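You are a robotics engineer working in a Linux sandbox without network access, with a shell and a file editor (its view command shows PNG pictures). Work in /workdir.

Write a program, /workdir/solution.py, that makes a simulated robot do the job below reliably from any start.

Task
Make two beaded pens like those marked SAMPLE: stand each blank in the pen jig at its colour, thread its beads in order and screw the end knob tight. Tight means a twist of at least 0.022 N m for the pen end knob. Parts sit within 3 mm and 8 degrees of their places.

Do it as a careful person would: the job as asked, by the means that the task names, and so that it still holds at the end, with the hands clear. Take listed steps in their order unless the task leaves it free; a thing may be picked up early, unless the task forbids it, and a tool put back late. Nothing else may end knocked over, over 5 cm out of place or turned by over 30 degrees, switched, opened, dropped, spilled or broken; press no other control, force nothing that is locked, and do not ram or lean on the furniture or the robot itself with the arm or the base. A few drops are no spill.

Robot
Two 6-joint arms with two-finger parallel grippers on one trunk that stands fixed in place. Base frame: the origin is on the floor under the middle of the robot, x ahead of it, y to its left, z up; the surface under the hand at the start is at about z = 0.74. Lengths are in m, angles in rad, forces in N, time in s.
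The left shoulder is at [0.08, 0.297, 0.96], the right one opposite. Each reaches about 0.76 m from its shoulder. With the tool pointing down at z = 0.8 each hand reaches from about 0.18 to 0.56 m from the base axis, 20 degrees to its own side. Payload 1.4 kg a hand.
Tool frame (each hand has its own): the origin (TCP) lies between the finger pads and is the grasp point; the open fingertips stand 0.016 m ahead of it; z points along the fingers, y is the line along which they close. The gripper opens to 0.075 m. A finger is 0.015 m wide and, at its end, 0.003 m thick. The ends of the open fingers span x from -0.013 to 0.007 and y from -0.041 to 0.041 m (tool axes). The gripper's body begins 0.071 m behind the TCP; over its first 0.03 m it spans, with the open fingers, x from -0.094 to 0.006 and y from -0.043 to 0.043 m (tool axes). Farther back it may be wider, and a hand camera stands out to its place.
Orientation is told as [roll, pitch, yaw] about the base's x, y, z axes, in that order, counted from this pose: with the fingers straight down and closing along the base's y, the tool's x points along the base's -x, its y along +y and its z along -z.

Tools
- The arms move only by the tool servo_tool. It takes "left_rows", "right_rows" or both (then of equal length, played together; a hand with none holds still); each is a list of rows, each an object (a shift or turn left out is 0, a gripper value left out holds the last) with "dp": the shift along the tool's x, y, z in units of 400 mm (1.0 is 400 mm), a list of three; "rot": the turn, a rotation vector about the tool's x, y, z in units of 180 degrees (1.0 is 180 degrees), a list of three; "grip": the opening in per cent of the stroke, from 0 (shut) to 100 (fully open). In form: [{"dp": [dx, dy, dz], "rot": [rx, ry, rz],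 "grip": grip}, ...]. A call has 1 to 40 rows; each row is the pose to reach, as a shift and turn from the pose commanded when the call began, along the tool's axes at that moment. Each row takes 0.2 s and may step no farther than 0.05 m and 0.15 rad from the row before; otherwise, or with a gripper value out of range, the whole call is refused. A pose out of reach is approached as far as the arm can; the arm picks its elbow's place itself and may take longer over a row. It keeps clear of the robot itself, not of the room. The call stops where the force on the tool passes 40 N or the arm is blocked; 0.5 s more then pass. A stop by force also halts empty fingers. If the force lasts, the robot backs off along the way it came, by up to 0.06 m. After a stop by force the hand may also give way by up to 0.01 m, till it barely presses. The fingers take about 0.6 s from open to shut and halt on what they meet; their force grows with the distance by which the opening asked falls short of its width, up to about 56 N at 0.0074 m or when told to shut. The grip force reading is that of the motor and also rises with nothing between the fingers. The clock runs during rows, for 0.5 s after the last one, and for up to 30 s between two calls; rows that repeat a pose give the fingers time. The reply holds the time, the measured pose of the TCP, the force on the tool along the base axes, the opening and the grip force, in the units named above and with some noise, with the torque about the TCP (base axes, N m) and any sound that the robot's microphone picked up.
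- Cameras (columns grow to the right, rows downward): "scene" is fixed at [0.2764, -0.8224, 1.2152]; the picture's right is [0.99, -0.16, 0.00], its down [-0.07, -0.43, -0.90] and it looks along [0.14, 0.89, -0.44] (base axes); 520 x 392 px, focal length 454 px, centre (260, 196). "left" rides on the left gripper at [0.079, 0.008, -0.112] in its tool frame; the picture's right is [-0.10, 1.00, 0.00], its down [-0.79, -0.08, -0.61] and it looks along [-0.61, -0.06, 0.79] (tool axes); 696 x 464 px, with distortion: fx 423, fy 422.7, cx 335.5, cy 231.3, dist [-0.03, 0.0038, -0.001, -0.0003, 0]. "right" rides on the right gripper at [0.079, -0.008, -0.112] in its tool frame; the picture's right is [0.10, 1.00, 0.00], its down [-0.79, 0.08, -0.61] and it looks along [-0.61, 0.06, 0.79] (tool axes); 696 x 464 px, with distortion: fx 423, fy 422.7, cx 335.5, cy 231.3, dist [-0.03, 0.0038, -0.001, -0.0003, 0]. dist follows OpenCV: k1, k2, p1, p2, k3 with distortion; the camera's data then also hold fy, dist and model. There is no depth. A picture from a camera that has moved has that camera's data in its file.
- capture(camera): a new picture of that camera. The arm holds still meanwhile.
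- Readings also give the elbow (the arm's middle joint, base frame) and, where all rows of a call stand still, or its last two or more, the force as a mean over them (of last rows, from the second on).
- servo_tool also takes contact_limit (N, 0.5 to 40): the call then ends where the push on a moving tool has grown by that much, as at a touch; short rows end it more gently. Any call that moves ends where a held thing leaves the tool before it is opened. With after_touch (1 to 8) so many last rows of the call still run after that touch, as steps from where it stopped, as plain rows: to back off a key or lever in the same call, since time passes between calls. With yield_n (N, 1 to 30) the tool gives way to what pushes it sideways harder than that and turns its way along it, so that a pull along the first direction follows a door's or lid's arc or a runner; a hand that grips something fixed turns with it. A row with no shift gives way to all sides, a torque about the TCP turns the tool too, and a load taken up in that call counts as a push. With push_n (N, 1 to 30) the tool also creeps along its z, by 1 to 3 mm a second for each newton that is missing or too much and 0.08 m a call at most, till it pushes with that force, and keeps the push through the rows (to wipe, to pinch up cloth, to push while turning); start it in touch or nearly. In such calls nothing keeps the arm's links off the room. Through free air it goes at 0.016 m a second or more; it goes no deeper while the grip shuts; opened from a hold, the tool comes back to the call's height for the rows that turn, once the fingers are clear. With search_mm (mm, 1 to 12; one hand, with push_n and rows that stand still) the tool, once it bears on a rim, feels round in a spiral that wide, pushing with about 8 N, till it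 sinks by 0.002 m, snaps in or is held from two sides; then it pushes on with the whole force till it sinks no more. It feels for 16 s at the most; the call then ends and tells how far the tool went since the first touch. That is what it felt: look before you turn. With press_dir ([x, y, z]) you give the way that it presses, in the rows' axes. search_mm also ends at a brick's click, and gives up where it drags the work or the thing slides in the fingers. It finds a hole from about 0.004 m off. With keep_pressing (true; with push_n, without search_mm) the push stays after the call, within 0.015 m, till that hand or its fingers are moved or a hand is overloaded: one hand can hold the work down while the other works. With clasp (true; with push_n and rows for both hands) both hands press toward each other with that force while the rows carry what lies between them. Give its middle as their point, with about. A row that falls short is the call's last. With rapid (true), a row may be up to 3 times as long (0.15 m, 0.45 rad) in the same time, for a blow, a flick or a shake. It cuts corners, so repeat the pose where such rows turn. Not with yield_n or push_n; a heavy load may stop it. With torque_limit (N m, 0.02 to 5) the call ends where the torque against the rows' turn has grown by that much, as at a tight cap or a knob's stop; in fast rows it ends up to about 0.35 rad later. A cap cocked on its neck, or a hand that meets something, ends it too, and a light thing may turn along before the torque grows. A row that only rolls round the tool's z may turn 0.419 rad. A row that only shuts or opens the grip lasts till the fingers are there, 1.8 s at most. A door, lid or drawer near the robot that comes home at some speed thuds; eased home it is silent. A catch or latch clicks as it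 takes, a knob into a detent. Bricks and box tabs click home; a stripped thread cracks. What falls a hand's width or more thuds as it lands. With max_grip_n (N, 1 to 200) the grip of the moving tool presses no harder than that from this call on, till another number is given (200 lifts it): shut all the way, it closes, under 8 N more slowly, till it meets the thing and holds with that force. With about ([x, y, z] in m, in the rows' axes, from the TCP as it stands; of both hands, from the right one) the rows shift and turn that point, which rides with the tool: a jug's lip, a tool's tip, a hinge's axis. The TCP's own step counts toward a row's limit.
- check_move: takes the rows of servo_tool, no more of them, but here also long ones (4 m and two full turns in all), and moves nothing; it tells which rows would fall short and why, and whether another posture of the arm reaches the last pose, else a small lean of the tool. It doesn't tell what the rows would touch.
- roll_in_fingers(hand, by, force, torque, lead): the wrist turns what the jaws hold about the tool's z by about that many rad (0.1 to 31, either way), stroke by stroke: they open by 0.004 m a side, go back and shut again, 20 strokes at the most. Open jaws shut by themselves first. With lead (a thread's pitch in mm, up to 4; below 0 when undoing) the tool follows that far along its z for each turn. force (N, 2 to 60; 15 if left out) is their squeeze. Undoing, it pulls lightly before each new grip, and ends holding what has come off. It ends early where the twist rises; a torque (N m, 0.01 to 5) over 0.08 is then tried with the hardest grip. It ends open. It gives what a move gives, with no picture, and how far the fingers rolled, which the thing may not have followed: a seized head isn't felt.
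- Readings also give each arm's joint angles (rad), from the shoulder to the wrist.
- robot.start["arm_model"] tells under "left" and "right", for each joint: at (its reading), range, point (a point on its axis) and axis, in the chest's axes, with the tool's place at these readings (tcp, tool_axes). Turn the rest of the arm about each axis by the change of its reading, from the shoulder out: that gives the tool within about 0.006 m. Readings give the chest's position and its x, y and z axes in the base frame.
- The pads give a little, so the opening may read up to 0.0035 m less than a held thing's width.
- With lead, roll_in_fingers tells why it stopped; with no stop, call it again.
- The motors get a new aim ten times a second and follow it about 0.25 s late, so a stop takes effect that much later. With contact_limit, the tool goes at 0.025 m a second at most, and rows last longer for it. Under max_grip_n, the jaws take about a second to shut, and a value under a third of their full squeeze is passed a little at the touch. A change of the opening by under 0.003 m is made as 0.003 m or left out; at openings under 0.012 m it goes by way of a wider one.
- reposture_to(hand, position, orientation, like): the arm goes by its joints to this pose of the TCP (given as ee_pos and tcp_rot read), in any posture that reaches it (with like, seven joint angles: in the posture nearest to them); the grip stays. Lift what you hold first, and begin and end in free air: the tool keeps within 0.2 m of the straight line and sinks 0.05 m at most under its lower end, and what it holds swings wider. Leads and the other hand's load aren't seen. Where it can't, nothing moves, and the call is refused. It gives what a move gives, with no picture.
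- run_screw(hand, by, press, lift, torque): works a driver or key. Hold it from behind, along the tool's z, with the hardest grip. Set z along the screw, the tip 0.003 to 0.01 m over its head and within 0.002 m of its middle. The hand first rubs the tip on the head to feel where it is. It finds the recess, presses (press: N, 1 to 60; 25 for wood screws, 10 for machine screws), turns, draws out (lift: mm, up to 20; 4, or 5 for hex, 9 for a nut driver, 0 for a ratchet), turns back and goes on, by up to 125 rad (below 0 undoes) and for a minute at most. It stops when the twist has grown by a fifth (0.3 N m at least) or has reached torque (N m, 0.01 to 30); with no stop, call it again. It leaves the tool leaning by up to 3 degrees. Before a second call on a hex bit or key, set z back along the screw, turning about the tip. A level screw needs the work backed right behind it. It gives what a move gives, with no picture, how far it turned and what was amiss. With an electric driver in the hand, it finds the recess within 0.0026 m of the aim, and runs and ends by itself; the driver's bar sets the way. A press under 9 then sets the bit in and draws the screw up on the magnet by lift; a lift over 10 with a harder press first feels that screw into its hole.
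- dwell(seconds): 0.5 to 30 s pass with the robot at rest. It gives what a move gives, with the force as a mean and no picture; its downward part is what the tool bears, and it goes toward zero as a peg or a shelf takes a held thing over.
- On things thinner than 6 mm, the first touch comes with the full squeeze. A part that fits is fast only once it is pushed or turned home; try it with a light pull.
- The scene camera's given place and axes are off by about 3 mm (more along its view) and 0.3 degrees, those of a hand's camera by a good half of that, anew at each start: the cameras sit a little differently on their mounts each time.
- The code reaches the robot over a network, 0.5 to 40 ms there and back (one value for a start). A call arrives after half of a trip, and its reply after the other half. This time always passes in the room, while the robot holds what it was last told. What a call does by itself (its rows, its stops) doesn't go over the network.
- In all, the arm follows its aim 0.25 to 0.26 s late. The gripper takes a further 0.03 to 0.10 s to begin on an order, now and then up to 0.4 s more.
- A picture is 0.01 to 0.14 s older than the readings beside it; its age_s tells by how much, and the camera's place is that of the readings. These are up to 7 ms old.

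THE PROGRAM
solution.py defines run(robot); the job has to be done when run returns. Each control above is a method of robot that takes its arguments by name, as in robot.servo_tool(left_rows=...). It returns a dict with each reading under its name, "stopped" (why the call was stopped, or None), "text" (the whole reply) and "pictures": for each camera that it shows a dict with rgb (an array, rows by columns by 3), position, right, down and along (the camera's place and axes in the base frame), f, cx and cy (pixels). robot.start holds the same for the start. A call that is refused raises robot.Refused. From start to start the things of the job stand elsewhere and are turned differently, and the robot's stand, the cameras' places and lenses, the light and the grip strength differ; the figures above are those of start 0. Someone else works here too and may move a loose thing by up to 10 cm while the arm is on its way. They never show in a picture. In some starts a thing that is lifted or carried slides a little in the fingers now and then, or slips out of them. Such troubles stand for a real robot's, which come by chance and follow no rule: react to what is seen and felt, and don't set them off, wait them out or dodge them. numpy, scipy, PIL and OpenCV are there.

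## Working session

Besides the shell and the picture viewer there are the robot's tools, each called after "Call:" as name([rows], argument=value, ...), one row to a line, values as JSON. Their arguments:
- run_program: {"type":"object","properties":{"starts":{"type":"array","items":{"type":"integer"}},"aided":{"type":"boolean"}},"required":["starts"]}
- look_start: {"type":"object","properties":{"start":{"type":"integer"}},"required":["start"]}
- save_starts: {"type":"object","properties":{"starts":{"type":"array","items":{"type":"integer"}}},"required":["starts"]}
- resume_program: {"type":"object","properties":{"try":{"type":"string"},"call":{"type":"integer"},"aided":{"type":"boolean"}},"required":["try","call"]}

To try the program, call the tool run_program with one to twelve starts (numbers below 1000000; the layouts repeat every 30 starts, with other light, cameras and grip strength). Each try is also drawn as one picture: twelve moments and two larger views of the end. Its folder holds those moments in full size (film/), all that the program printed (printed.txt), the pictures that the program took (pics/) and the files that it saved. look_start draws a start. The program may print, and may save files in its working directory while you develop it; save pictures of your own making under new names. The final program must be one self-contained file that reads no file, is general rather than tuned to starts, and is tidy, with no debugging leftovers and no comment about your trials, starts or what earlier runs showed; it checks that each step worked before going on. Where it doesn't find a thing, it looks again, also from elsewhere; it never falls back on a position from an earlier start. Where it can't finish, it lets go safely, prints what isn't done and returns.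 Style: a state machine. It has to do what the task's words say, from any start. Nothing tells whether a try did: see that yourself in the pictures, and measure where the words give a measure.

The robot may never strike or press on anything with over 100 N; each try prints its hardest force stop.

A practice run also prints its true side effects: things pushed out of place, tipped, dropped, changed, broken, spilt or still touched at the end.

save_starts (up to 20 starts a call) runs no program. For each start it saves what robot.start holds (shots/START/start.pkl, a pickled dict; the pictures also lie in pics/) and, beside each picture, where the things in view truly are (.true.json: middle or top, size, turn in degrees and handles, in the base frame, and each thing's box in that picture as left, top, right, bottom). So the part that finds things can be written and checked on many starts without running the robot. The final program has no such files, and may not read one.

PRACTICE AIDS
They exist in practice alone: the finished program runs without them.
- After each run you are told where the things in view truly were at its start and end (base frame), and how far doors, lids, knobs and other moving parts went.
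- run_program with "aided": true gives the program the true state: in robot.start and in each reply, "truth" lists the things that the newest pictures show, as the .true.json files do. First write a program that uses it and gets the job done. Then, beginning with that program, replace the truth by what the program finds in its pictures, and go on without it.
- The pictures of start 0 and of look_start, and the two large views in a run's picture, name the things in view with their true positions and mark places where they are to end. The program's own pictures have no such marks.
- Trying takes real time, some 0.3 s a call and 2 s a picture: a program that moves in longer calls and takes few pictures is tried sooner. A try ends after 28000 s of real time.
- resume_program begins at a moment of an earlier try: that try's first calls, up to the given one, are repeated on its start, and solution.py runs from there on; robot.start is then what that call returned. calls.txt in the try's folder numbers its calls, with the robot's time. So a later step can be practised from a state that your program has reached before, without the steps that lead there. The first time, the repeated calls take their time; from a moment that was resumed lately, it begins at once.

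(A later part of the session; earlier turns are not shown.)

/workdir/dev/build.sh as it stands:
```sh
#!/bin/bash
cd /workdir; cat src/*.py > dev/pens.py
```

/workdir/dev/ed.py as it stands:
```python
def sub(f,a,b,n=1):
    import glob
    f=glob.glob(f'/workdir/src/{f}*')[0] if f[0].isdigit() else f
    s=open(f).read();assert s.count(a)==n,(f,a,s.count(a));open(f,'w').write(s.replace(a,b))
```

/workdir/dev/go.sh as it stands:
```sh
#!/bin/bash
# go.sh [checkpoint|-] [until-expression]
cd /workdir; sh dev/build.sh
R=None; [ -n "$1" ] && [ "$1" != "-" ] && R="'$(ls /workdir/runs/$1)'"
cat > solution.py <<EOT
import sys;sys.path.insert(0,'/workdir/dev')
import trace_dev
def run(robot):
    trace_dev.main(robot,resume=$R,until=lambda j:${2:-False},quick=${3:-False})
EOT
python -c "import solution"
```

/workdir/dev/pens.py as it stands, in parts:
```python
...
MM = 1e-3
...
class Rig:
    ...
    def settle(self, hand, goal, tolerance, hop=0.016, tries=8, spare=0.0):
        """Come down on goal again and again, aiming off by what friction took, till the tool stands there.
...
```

```bash
cd /workdir && df -h . | tail -1; sh dev/go.sh - ; cat solution.py
```

```text
/dev/vda        252G   11G   71G  13% /
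import sys;sys.path.insert(0,'/workdir/dev')
import trace_dev
def run(robot):
    trace_dev.main(robot,resume=None,until=lambda j:False,quick=False)
```

Call:
run_program(starts=[203,327,305,337,321,309], aided=true)

```text
start 203: the program ran to its end; ended at 2216 s after 1496 calls; force stops 0; side effects: none; picture: runs/104_start203/film.png
truly, at the start (base frame, m): pink pen blank middle [0.681, 0.001, 0.827], turned -63.0 degrees; cream ball bead middle [0.492, -0.388, 0.756], turned -69.0 degrees; gold spacer bead middle [0.463, -0.448, 0.752], turned -69.0 degrees; red book bead middle [0.556, 0.178, 0.746], turned -93.0 degrees; gold spacer bead middle [0.424, -0.205, 0.744], turned 106.0 degrees; pink ball bead middle [0.429, -0.041, 0.748], turned 62.0 degrees; teal pen blank middle [0.654, 0.055, 0.827], turned -63.0 degrees; purple cube bead middle [0.513, 0.059, 0.755], turned 122.0 degrees; yellow daisy bead middle [0.508, -0.431, 0.753], turned -69.0 degrees; white barrel bead middle [0.386, -0.155, 0.75], turned 153.0 degrees; gold spacer bead middle [0.43, -0.362, 0.752], turned -69.0 degrees; green ball bead middle [0.579, -0.048, 0.748], turned 62.0 degrees; pen end knob middle [0.498, 0.167, 0.756], turned -72.0 degrees; pen end knob middle [0.476, 0.085, 0.756], turned 160.0 degrees; letter r block middle [0.453, 0.355, 0.752], turned -85.0 degrees; orange cube bead middle [0.447, -0.405, 0.755], turned -69.0 degrees
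truly, at the end (base frame, m): pink pen blank middle [0.497, -0.106, 0.828], turned -78.0 degrees; cream ball bead middle [0.497, -0.106, 0.842], turned -46.0 degrees; gold spacer bead middle [0.495, -0.175, 0.884], turned -134.0 degrees; red book bead middle [0.495, -0.106, 0.869], turned -92.0 degrees; gold spacer bead middle [0.496, -0.106, 0.854], turned 115.0 degrees; pink ball bead middle [0.495, -0.106, 0.896], turned 43.0 degrees; teal pen blank middle [0.497, -0.175, 0.828], turned -84.0 degrees; purple cube bead middle [0.496, -0.176, 0.841], turned 101.0 degrees; yellow daisy bead middle [0.496, -0.175, 0.854], turned -41.0 degrees; white barrel bead middle [0.496, -0.175, 0.869], turned 142.0 degrees; gold spacer bead middle [0.495, -0.106, 0.884], turned -44.0 degrees; green ball bead middle [0.495, -0.175, 0.896], turned 60.0 degrees; pen end knob middle [0.495, -0.175, 0.913], turned -56.0 degrees; pen end knob middle [0.495, -0.107, 0.913], turned -165.0 degrees; orange cube bead middle [0.445, -0.405, 0.755], turned -70.0 degrees; letter r block middle [0.453, 0.355, 0.752], turned -85.0 degrees
tighten: the knob of the teal pen does not get tight
tighten: the knob of the teal pen does not get tight
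SUM calls 1496 t 2216 real 3498 pens {'pink': 6, 'teal': 6} tight {'pink', 'teal'} setbacks ["294:set_down('pink', 2)", "1064:tighten('teal', 6)", "1217:tighten('teal', 6)"]

start 327: the program ran to its end; ended at 1900 s after 1243 calls; force stops 0; side effects: none; picture: runs/104_start327/film.png
truly, at the start (base frame, m): pink pen blank middle [0.677, 0.014, 0.827], turned -63.0 degrees; red book bead middle [0.486, 0.131, 0.759], turned -83.0 degrees; gold spacer bead middle [0.507, -0.281, 0.752], turned -90.0 degrees; pink ball bead middle [0.443, -0.031, 0.748], turned 22.0 degrees; teal pen blank middle [0.649, 0.068, 0.827], turned -63.0 degrees; purple cube bead middle [0.51, 0.081, 0.755], turned 71.0 degrees; yellow daisy bead middle [0.565, -0.468, 0.745], turned 10.0 degrees; white barrel bead middle [0.344, -0.299, 0.75], turned -156.0 degrees; gold spacer bead middle [0.483, -0.325, 0.752], turned -9.0 degrees; green ball bead middle [0.582, -0.091, 0.748], turned -16.0 degrees; pen end knob middle [0.491, 0.18, 0.756], turned -152.0 degrees; pen end knob middle [0.452, 0.071, 0.756], turned -77.0 degrees; bead board middle [0.465, 0.105, 0.746], turned -83.0 degrees; letter r block middle [0.453, 0.355, 0.752], turned -85.0 degrees; orange cube bead middle [0.459, -0.373, 0.755], turned -90.0 degrees; letter l block middle [0.453, 0.295, 0.752], turned -94.0 degrees
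truly, at the end (base frame, m): pink pen blank middle [0.497, -0.106, 0.828], turned -82.0 degrees; cream ball bead middle [0.497, -0.106, 0.842], turned 40.0 degrees; gold spacer bead middle [0.498, -0.177, 0.884], turned 87.0 degrees; red book bead middle [0.496, -0.106, 0.869], turned -145.0 degrees; gold spacer bead middle [0.496, -0.106, 0.884], turned -120.0 degrees; pink ball bead middle [0.496, -0.106, 0.896], turned -7.0 degrees; teal pen blank middle [0.498, -0.176, 0.828], turned -82.0 degrees; purple cube bead middle [0.497, -0.176, 0.841], turned 14.0 degrees; yellow daisy bead middle [0.497, -0.177, 0.854], turned 35.0 degrees; white barrel bead middle [0.498, -0.177, 0.869], turned -142.0 degrees; gold spacer bead middle [0.497, -0.106, 0.854], turned -1.0 degrees; green ball bead middle [0.497, -0.178, 0.896], turned -85.0 degrees; pen end knob middle [0.498, -0.177, 0.913], turned -128.0 degrees; pen end knob middle [0.495, -0.106, 0.913], turned -46.0 degrees; letter r block middle [0.453, 0.355, 0.752], turned -85.0 degrees; orange cube bead middle [0.458, -0.373, 0.755], turned -90.0 degrees

SUM calls 1243 t 1899 real 3055 pens {'pink': 6, 'teal': 6} tight {'pink', 'teal'} setbacks ["927:set_down('teal', 5)"]

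start 305: the program ran to its end; ended at 1899 s after 1290 calls; force stops 0; side effects: none; picture: runs/104_start305/film.png
truly, at the start (base frame, m): pink pen blank middle [0.686, 0.018, 0.827], turned -77.0 degrees; cream ball bead middle [0.507, -0.323, 0.756], turned -90.0 degrees; gold spacer bead middle [0.426, -0.446, 0.744], turned 28.0 degrees; red book bead middle [0.498, 0.12, 0.749], turned 137.0 degrees; gold spacer bead middle [0.593, -0.18, 0.744], turned 55.0 degrees; pink ball bead middle [0.393, 0.007, 0.748], turned 147.0 degrees; teal pen blank middle [0.673, 0.077, 0.827], turned -77.0 degrees; purple cube bead middle [0.442, 0.115, 0.755], turned -110.0 degrees; yellow daisy bead middle [0.649, -0.378, 0.745], turned 109.0 degrees; white barrel bead middle [0.341, -0.261, 0.75], turned -56.0 degrees; gold spacer bead middle [0.416, -0.276, 0.744], turned 148.0 degrees; green ball bead middle [0.604, 0.031, 0.748], turned 135.0 degrees; pen end knob middle [0.483, 0.191, 0.756], turned 90.0 degrees; pen end knob middle [0.397, 0.131, 0.756], turned -110.0 degrees; letter r block middle [0.453, 0.405, 0.752], turned -85.0 degrees; orange cube bead middle [0.459, -0.323, 0.755], turned -90.0 degrees
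truly, at the end (base frame, m): pink pen blank middle [0.497, -0.056, 0.828], turned -95.0 degrees; cream ball bead middle [0.497, -0.056, 0.842], turned -66.0 degrees; gold spacer bead middle [0.498, -0.124, 0.884], turned 67.0 degrees; red book bead middle [0.496, -0.057, 0.869], turned -171.0 degrees; gold spacer bead middle [0.496, -0.056, 0.854], turned 70.0 degrees; pink ball bead middle [0.496, -0.057, 0.896], turned 128.0 degrees; teal pen blank middle [0.498, -0.125, 0.828], turned -59.0 degrees; purple cube bead middle [0.498, -0.125, 0.841], turned -157.0 degrees; yellow daisy bead middle [0.498, -0.124, 0.854], turned 140.0 degrees; white barrel bead middle [0.498, -0.124, 0.869], turned -48.0 degrees; gold spacer bead middle [0.496, -0.057, 0.884], turned 171.0 degrees; green ball bead middle [0.498, -0.124, 0.896], turned 118.0 degrees; pen end knob middle [0.498, -0.125, 0.913], turned 117.0 degrees; pen end knob middle [0.495, -0.057, 0.913], turned -55.0 degrees; orange cube bead middle [0.459, -0.323, 0.755], turned -90.0 degrees; letter l block middle [0.453, 0.345, 0.752], turned -94.0 degrees
inspect: the red book is no longer where it was
SUM calls 1290 t 1898 real 2938 pens {'pink': 6, 'teal': 6} tight {'teal', 'pink'} setbacks ["237:inspect('pink', 2)", "574:set_down('pink', 2)", "1017:set_down('teal', 5)"]

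start 337: the program ran to its end; ended at 1866 s after 1288 calls; force stops 0; side effects: none; picture: runs/104_start337/film.png
truly, at the start (base frame, m): pink pen blank middle [0.67, 0.009, 0.827], turned -107.0 degrees; cream ball bead middle [0.457, -0.248, 0.756], turned -69.0 degrees; gold spacer bead middle [0.463, -0.306, 0.752], turned -110.0 degrees; red book bead middle [0.512, 0.19, 0.759], turned 139.0 degrees; gold spacer bead middle [0.536, -0.206, 0.744], turned 121.0 degrees; pink ball bead middle [0.425, 0.044, 0.748], turned -146.0 degrees; teal pen blank middle [0.688, 0.066, 0.827], turned -107.0 degrees; purple cube bead middle [0.486, 0.156, 0.755], turned -109.0 degrees; yellow daisy bead middle [0.438, -0.369, 0.745], turned -96.0 degrees; white barrel bead middle [0.44, -0.051, 0.75], turned -112.0 degrees; gold spacer bead middle [0.396, -0.222, 0.752], turned -69.0 degrees; green ball bead middle [0.565, -0.02, 0.748], turned 154.0 degrees; pen end knob middle [0.527, 0.231, 0.756], turned -26.0 degrees; pen end knob middle [0.44, 0.171, 0.756], turned -109.0 degrees; bead board middle [0.427, -0.235, 0.746], turned -69.0 degrees; orange cube bead middle [0.413, -0.265, 0.755], turned -69.0 degrees
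truly, at the end (base frame, m): pink pen blank middle [0.497, -0.005, 0.828], turned -118.0 degrees; cream ball bead middle [0.496, -0.005, 0.842], turned -41.0 degrees; gold spacer bead middle [0.495, -0.075, 0.884], turned -75.0 degrees; red book bead middle [0.496, -0.005, 0.869], turned 149.0 degrees; gold spacer bead middle [0.495, -0.005, 0.884], turned 149.0 degrees; pink ball bead middle [0.495, -0.005, 0.896], turned -135.0 degrees; teal pen blank middle [0.497, -0.075, 0.828], turned -129.0 degrees; purple cube bead middle [0.496, -0.075, 0.841], turned -163.0 degrees; yellow daisy bead middle [0.496, -0.075, 0.854], turned -95.0 degrees; white barrel bead middle [0.495, -0.075, 0.869], turned -150.0 degrees; gold spacer bead middle [0.496, -0.005, 0.854], turned -41.0 degrees; green ball bead middle [0.495, -0.075, 0.896], turned -25.0 degrees; pen end knob middle [0.495, -0.075, 0.913], turned -41.0 degrees; pen end knob middle [0.495, -0.005, 0.913], turned -53.0 degrees; orange cube bead middle [0.412, -0.265, 0.755], turned -69.0 degrees; letter f block middle [0.453, 0.335, 0.752], turned -95.0 degrees

SUM calls 1288 t 1866 real 3099 pens {'pink': 6, 'teal': 6} tight {'teal', 'pink'} setbacks ["78:set_down('teal', 4)"]

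start 321: the program ran to its end; ended at 1756 s after 1169 calls; force stops 0; side effects: none; picture: runs/104_start321/film.png
truly, at the start (base frame, m): pink pen blank middle [0.635, 0.149, 0.827], turned -75.0 degrees; cream ball bead middle [0.51, -0.311, 0.756], turned -164.0 degrees; gold spacer bead middle [0.438, -0.333, 0.752], turned -91.0 degrees; red book bead middle [0.473, 0.21, 0.759], turned -89.0 degrees; gold spacer bead middle [0.554, -0.119, 0.744], turned 170.0 degrees; pink ball bead middle [0.432, 0.028, 0.748], turned 168.0 degrees; teal pen blank middle [0.619, 0.207, 0.827], turned -75.0 degrees; purple cube bead middle [0.473, 0.164, 0.755], turned -89.0 degrees; yellow daisy bead middle [0.577, -0.303, 0.745], turned -137.0 degrees; white barrel bead middle [0.434, -0.134, 0.75], turned 31.0 degrees; gold spacer bead middle [0.441, -0.241, 0.752], turned -91.0 degrees; green ball bead middle [0.587, 0.048, 0.748], turned 111.0 degrees; pen end knob middle [0.472, 0.256, 0.756], turned -89.0 degrees; pen end knob middle [0.405, 0.142, 0.756], turned -27.0 degrees; blue ball bead middle [0.424, 0.256, 0.756], turned -89.0 degrees; bead board middle [0.449, 0.187, 0.746], turned -89.0 degrees
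truly, at the end (base frame, m): pink pen blank middle [0.497, -0.005, 0.828], turned -175.0 degrees; cream ball bead middle [0.497, -0.005, 0.842], turned -141.0 degrees; gold spacer bead middle [0.496, -0.077, 0.884], turned -136.0 degrees; red book bead middle [0.496, -0.005, 0.869], turned 179.0 degrees; gold spacer bead middle [0.495, -0.005, 0.884], turned 148.0 degrees; pink ball bead middle [0.495, -0.005, 0.896], turned 116.0 degrees; teal pen blank middle [0.497, -0.076, 0.828], turned -85.0 degrees; purple cube bead middle [0.497, -0.076, 0.841], turned -142.0 degrees; yellow daisy bead middle [0.496, -0.076, 0.854], turned -121.0 degrees; white barrel bead middle [0.496, -0.076, 0.869], turned 18.0 degrees; gold spacer bead middle [0.496, -0.005, 0.854], turned -123.0 degrees; green ball bead middle [0.496, -0.077, 0.896], turned 86.0 degrees; pen end knob middle [0.496, -0.077, 0.913], turned -53.0 degrees; pen end knob middle [0.495, -0.005, 0.913], turned -34.0 degrees; orange cube bead middle [0.439, -0.287, 0.755], turned -91.0 degrees; letter f block middle [0.453, 0.335, 0.752], turned -95.0 degrees

SUM calls 1169 t 1755 real 2881 pens {'pink': 6, 'teal': 6} tight {'pink', 'teal'} setbacks []

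start 309: the program ran to its end; ended at 1640 s after 1078 calls; force stops 0; side effects: none; picture: runs/104_start309/film.png
truly, at the start (base frame, m): pink pen blank middle [0.717, -0.11, 0.827], turned -105.0 degrees; cream ball bead middle [0.41, -0.363, 0.756], turned -87.0 degrees; gold spacer bead middle [0.365, -0.412, 0.752], turned -87.0 degrees; red book bead middle [0.65, -0.01, 0.751], turned -122.0 degrees; gold spacer bead middle [0.38, -0.276, 0.752], turned -16.0 degrees; pink ball bead middle [0.454, -0.031, 0.748], turned -65.0 degrees; teal pen blank middle [0.733, -0.052, 0.827], turned -105.0 degrees; purple cube bead middle [0.499, 0.088, 0.755], turned -88.0 degrees; yellow daisy bead middle [0.424, -0.4, 0.753], turned 20.0 degrees; white barrel bead middle [0.393, -0.182, 0.75], turned -73.0 degrees; gold spacer bead middle [0.359, -0.32, 0.752], turned -87.0 degrees; green ball bead middle [0.394, -0.088, 0.748], turned 157.0 degrees; pen end knob middle [0.516, 0.164, 0.756], turned 30.0 degrees; pen end knob middle [0.451, 0.087, 0.756], turned -88.0 degrees; bead board middle [0.385, -0.341, 0.746], turned -87.0 degrees; orange cube bead middle [0.362, -0.366, 0.755], turned -87.0 degrees
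truly, at the end (base frame, m): pink pen blank middle [0.497, -0.105, 0.828], turned -104.0 degrees; cream ball bead middle [0.497, -0.105, 0.842], turned -51.0 degrees; gold spacer bead middle [0.496, -0.105, 0.854], turned -20.0 degrees; red book bead middle [0.496, -0.105, 0.869], turned -125.0 degrees; gold spacer bead middle [0.495, -0.105, 0.884], turned 58.0 degrees; pink ball bead middle [0.495, -0.105, 0.896], turned -55.0 degrees; teal pen blank middle [0.498, -0.175, 0.828], turned -114.0 degrees; purple cube bead middle [0.498, -0.174, 0.841], turned -81.0 degrees; yellow daisy bead middle [0.498, -0.174, 0.854], turned 52.0 degrees; white barrel bead middle [0.498, -0.174, 0.869], turned -80.0 degrees; gold spacer bead middle [0.498, -0.174, 0.884], turned -75.0 degrees; green ball bead middle [0.497, -0.174, 0.896], turned 137.0 degrees; pen end knob middle [0.497, -0.174, 0.913], turned 58.0 degrees; pen end knob middle [0.495, -0.105, 0.913], turned -49.0 degrees; orange cube bead middle [0.361, -0.366, 0.755], turned -87.0 degrees; bead board middle [0.384, -0.341, 0.746], turned -87.0 degrees

SUM calls 1078 t 1639 real 2892 pens {'pink': 6, 'teal': 6} tight {'pink', 'teal'} setbacks []
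```

```bash
cd /workdir && sh dev/build.sh && cp dev/pens.py solution.py && awk '/== 10[0-9][0-9] /{p=1} p' runs/104_start203/log.txt | grep -v "settle\|register" | cut -c1-170 | head -90
```

```text
== 1040 test_knob ('teal', 5) t1450 real2173
   1042 find_marks green ball q1.51 seen1.00 d[-0.1 -0.1 -0.4] at[ 500.  -175.5  894.3] foot[ 0.1  0.1 12.4]
   1049 find_marks green ball q1.59 seen0.91 d[ 0.3 -0.1  0.6] at[ 491.2 -178.5  899.9] foot[ 0.4  0.4 11.8]
   1049 find_marks green ball q1.14 seen1.00 d[-0.1  1.6  1.4] at[ 499.9 -173.9  895.7] foot[-8.3 -4.2 16. ]
== 1052 review ('teal', 6) t1464 real2200
   1064 find_skews n4 1:0.2 2:0.0 3:0.0 4:0.0 worst [0.2 0. ] true 0:[-0.6 -0.7]
== 1064 tighten ('teal', 6) t1483 real2214
   1069 find_marks teal blank q0.91 seen1.00 d[0.2 1.6 0. ] at[ 497.8 -173.9  795. ]
   1074 grip 10.0 F26.2 z804.9
   1082 find_marks green ball q1.21 seen1.00 d[-0.5  1.1  0.6] at[ 497.2 -174.4  915.6]
   1084 find_marks green ball q1.12 seen1.00 d[0.3 0.4 0.7] at[ 497.9 -175.1  915.7]
   STOP 1151 stopped in row 8 (left hand): the held thing left the tool; the commanded pose is now the measured one
tighten: the knob of the teal pen does not get tight
== 1152 recover ('teal', 6) t1680 real2608
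== 1155 survey ('teal', 6) t1685 real2611
   1203 find_loose None
== 1203 review ('teal', 6) t1725 real2664
   1217 find_skews n4 1:0.2 2:0.0 3:0.0 4:0.0 worst [0.2 0. ] true 0:[-0.7 -0.5]
== 1217 tighten ('teal', 6) t1760 real2686
   1222 find_marks teal blank q0.91 seen1.00 d[0.1 1.5 0. ] at[ 497.8 -174.   795. ]
   1227 grip 10.0 F26.8 z802.8
   1235 find_marks green ball q1.55 seen1.00 d[-0.6 -0.1 -0.7] at[ 497.1 -175.6  914.3]
   1237 find_marks green ball q1.32 seen1.00 d[ 0.2 -0.5 -0.8] at[ 497.9 -176.1  914.2]
   STOP 1288 stopped in row 7 (left hand): the held thing left the tool; the commanded pose is now the measured one
tighten: the knob of the teal pen does not get tight
== 1289 recover ('teal', 6) t1900 real2999
== 1292 survey ('teal', 6) t1905 real3002
   1340 find_loose None
== 1340 review ('teal', 6) t1945 real3062
   1354 find_skews n4 1:0.5 2:0.2 3:0.0 4:0.0 worst [0.5 0. ] true 0:[-0.7 -0.7]
== 1354 tighten ('teal', 6) t1981 real3084
   1359 find_marks teal blank q0.96 seen1.00 d[0.1 1.4 0. ] at[ 497.8 -174.2  795. ]
   1364 grip 10.6 F23.7 z806.4
   1372 find_marks green ball q1.41 seen1.00 d[-0.1 -1.3 -2. ] at[ 497.6 -176.9  913. ]
   1374 find_marks green ball q1.37 seen1.00 d[-0.6 -1.1 -2. ] at[ 497.1 -176.7  913. ]
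   STOP 1469 stopped in row 3 (right hand): the torque grew by the amount asked; the commanded pose is now the measured one
   STOP 1473 stopped in row 3 (right hand): the torque grew by the amount asked; the commanded pose is now the measured one
== 1479 review ('teal', 6) t2189 real3480
   1494 find_skews n4 1:0.0 2:0.4 3:0.0 4:0.0 worst [-0.2 -0.2] true 0:[-0.7 -1. ]
== 1494 finish ('teal', 6) t2212 real3497
The pink pen is done.
The teal pen is done.
```

```bash
cd /workdir && grep -n "def hold_barrel" -A32 dev/pens.py; grep -c . runs/104_start*/log.txt; for d in runs/104_start*; do grep "^== .* \(tighten\|review\)" $d/log.txt | awk '{printf "%s %s | ",$2,$3}'; echo; done
```

```text
2588:    def hold_barrel(self, hand, hold):
2589-        """Grip the pen's barrel, feeling for the depth at which the fingers reach it but miss the beads."""
2590-        rig, blank = self.rig, BLANKS[self.name]
2591-        origin, forward = self.scene.on_axis(self.name, STANDING), ahead(hold.R)
2592-        entry = 0.01 * UP - BACK_OFF * forward
2593-        self.go(hand, hold.shifted(entry), 0.036)
2594-        seen = find_marks([stub(blank)], origin, [rig.look(hand.name)], free=hold.R * [0, 1, 0]).pose.p
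2595-        hold = hold.shifted(seen - origin)
2596-        self.exits[hand] = entry
2597-        rig.glide(hand, hold.shifted(0.008 * UP), step=0.006)
2598-        for _ in range(4):
2599-            rig.settle(hand, hold, 0.001, 0.008, 3)
2600-            rig.grip(hand, 0, max_grip_n=22)
2601-            surplus = hand.gap + MM - 2 * blank.radius
2602-            if abs(surplus) < 0.0012:
2603-                return
2604-            rig.grip(hand, 0.036)
2605-            hold = hold.shifted(-math.copysign(0.003, surplus) * forward)
2606-        raise Setback(f'the fingers did not close on the {self.name} barrel')
2607-
2608-    # ------------------------------------------------------------ looking
2609-
2610-    def tour(self):
2611-        """Pictures from both hands along the survey poses, turned a little differently each round."""
2612-        rig = self.rig
2613-        if self.tours:
2614-            for hand in rig.hands:
2615-                self.park(hand)
2616-        turn = (0, 6, -6)[self.tours % 3]
2617-        self.tours += 1
2618-
2619-        def stop(hand, index):
2620-            x, y, z, yaw, pitch, roll = SURVEY[(index + 7 * (hand is rig.right)) % len(SURVEY)]
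runs/104_start203/log.txt:509
runs/104_start305/log.txt:486
runs/104_start309/log.txt:423
runs/104_start321/log.txt:451
runs/104_start327/log.txt:481
runs/104_start337/log.txt:485
804 review | 816 tighten | 925 review | 1052 review | 1064 tighten | 1203 review | 1217 tighten | 1340 review | 1354 tighten | 1479 review | 
862 review | 874 tighten | 979 review | 1109 review | 1121 tighten | 1273 review | 
677 review | 689 tighten | 796 review | 880 review | 892 tighten | 1061 review | 
721 review | 733 tighten | 854 review | 985 review | 999 tighten | 1152 review | 
764 review | 776 tighten | 889 review | 1029 review | 1041 tighten | 1226 review | 
731 review | 745 tighten | 877 review | 1068 review | 1082 tighten | 1271 review | 
```

Call:
save_starts(starts=[300])

```text
shots/300: start.pkl, pics/000_scene.true.json, pics/000_right.true.json, pics/000_left.true.json
```

```bash
cd /workdir && for d in runs/0[7-9]*/log.txt runs/10*/log.txt; do awk -v d=$(echo $d | cut -d/ -f2) '/^== /{t=($3=="tighten")} t&&/ grip /{printf "%s:%s/%s ",d,$3,$4} t&&/held thing left/{printf "LOST "}' $d; done | sed 's/_start/-/g'; echo; awk '$1>=1074 && $1<=1152 && $2=="l"' runs/104_start203/moves.txt | cut -c1-200 | head
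```

```text
078-45:10.9/F22.7 078-45:10.9/F22.5 083-150:11.2/F19.8 083-150:10.9/F23.7 083-151:11.0/F21.6 083-151:11.0/F23.3 083-152:11.2/F23.7 083-152:11.0/F24.4 083-152:11.0/F24.2 LOST 083-153:11.0/F18.0 LOST 083-153:10.8/F28.9 083-154:10.9/F28.1 083-155:11.0/F21.8 083-155:11.0/F21.3 LOST 083-156:10.9/F19.1 083-156:10.9/F22.6 LOST LOST 083-177:11.1/F22.9 083-177:10.7/F23.0 090-212:10.9/F24.9 104-203:10.8/F23.8 104-203:10.0/F26.2 LOST 104-203:10.0/F26.8 LOST 104-203:10.6/F23.7 104-305:11.0/F21.7 104-305:11.0/F20.4 104-309:11.2/F18.4 104-309:10.9/F25.5 104-321:11.0/F24.4 104-321:11.0/F23.6 104-327:10.9/F22.3 104-327:11.2/F22.2 104-337:11.2/F22.5 104-337:11.2/F24.2 
1074 l 1 t1501.0 grip [ 494.9 -174.2  804.9] lag [-0.5 -1.8  4.7] dq [-0.0, -0.63, 0.89, -1.55, -0.24, -0.78] gap10.0 F [0.6, 1.3, -0.7] {'max_grip_n': 22}
```

```bash
cd /workdir && grep -h "held thing left" runs/083*/log.txt | cut -c1-70; grep -h "does not get tight" runs/083*/log.txt | wc -l; cat > tmp/e10.py <<'E'
import sys;sys.path.insert(0,'/workdir/dev')
from ed import sub
sub('80',"""        for _ in range(4):
            rig.settle(hand, hold, 0.001, 0.008, 3)""","""        for slack in np.array([0.5, 0.5, 0.8, 1.2, 1.2]) * MM:      # a barrel between the very fingertips reads thinner
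            rig.settle(hand, hold, 0.001, 0.008, 3)""")
sub('80',"            if abs(surplus) < 0.0012:\n                return\n","            if -slack < surplus < 0.0012:\n                return\n")
E
python tmp/e10.py; sh dev/build.sh; python dev/lint.py dev/pens.py | head -2; cp dev/pens.py solution.py; cp solution.py dev/sol_106.py; rm -rf src_bak_106; cp -r src src_bak_106; python -c "import solution"; diff solution.py dev/sol_099.py
```

```text
   STOP 1280 stopped in row 11 (right hand): the held thing left the t
   STOP 840 stopped in row 6 (right hand): the held thing left the too
   STOP 1193 stopped in row 7 (right hand): the held thing left the to
   STOP 1169 stopped in row 11 (right hand): the held thing left the t
   STOP 1177 stopped in row 11 (right hand): the held thing left the t
0
unused def __matmul__
long lines 0 139
883,891d882
< class Faded:
<     """Stands in for the colour of the jig's pink ring, which strong light turns as white as the picture gets."""
< 
<     @staticmethod
<     def likeness(hsv):
<         terms = [(hsv[..., 2] / (hsv[..., 2].max() + 1) - 0.85) / 0.1, (0.16 - hsv[..., 1]) / 0.06]
<         return np.maximum(ROSE.likeness(hsv), np.clip(terms, 0, 1).prod(0)).astype(np.float32)
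< 
< 
952,953c943,944
< PINK, ROSE, TEAL = Colour(345, 22, 0.2), Colour(328, 44, 0.08), Colour(178, 30, 0.2)
< WOOD, LIT_WOOD, BRASS = Colour(30, 14, 0.28), Colour(45, 35, 0.08), Colour(44, 22, 0.16)
---
> PINK, TEAL = Colour(345, 22, 0.2), Colour(178, 30, 0.2)
> WOOD, BRASS = Colour(30, 14, 0.28), Colour(44, 22, 0.16)
975c966,967
< RINGS = {name: Kind(f'{name} ring', colour, lathe((14, 0)), bores=()) for name, colour in (('pink', Faded), ('teal', TEAL))}
---
> RINGS = {name: Kind(f'{name} ring', colour, lathe((14, 0)), bores=())
>          for name, colour in (('pink', Colour(328, 44, 0.08)), ('teal', TEAL))}
1386,1391c1378,1379
< 
<         def share(colour, zone):
<             return cv2.filter2D(colour.likeness(top), -1, np.float32(zone / zone.sum()))
< 
<         pinks, teals = (peaks(share(colour, ring) - 0.5 * share(colour, land), 8, 0.12) for colour in (ROSE, TEAL))
<         pinks += peaks(share(WHITE, ring) * share(LIT_WOOD, land), 2, 0.3)      # strong light bleaches the pink ring
---
>         template = np.float32(ring / ring.sum() - 0.5 * land / land.sum())
>         pinks, teals = (peaks(cv2.filter2D(kind.colour.likeness(top), -1, template), 8, 0.12) for kind in RINGS.values())
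1397c1385
<             if saturation > 0.1:
---
>             if saturation > 0.22:
1399c1387
<             if saturation < 0.22 and brightness > 122:
---
>             elif brightness > 122:
2598c2586
<         for slack in np.array([0.5, 0.5, 0.8, 1.2, 1.2]) * MM:      # a barrel between the very fingertips reads thinner
---
>         for _ in range(4):
2602c2590
<             if -slack < surplus < 0.0012:
---
>             if abs(surplus) < 0.0012:
```

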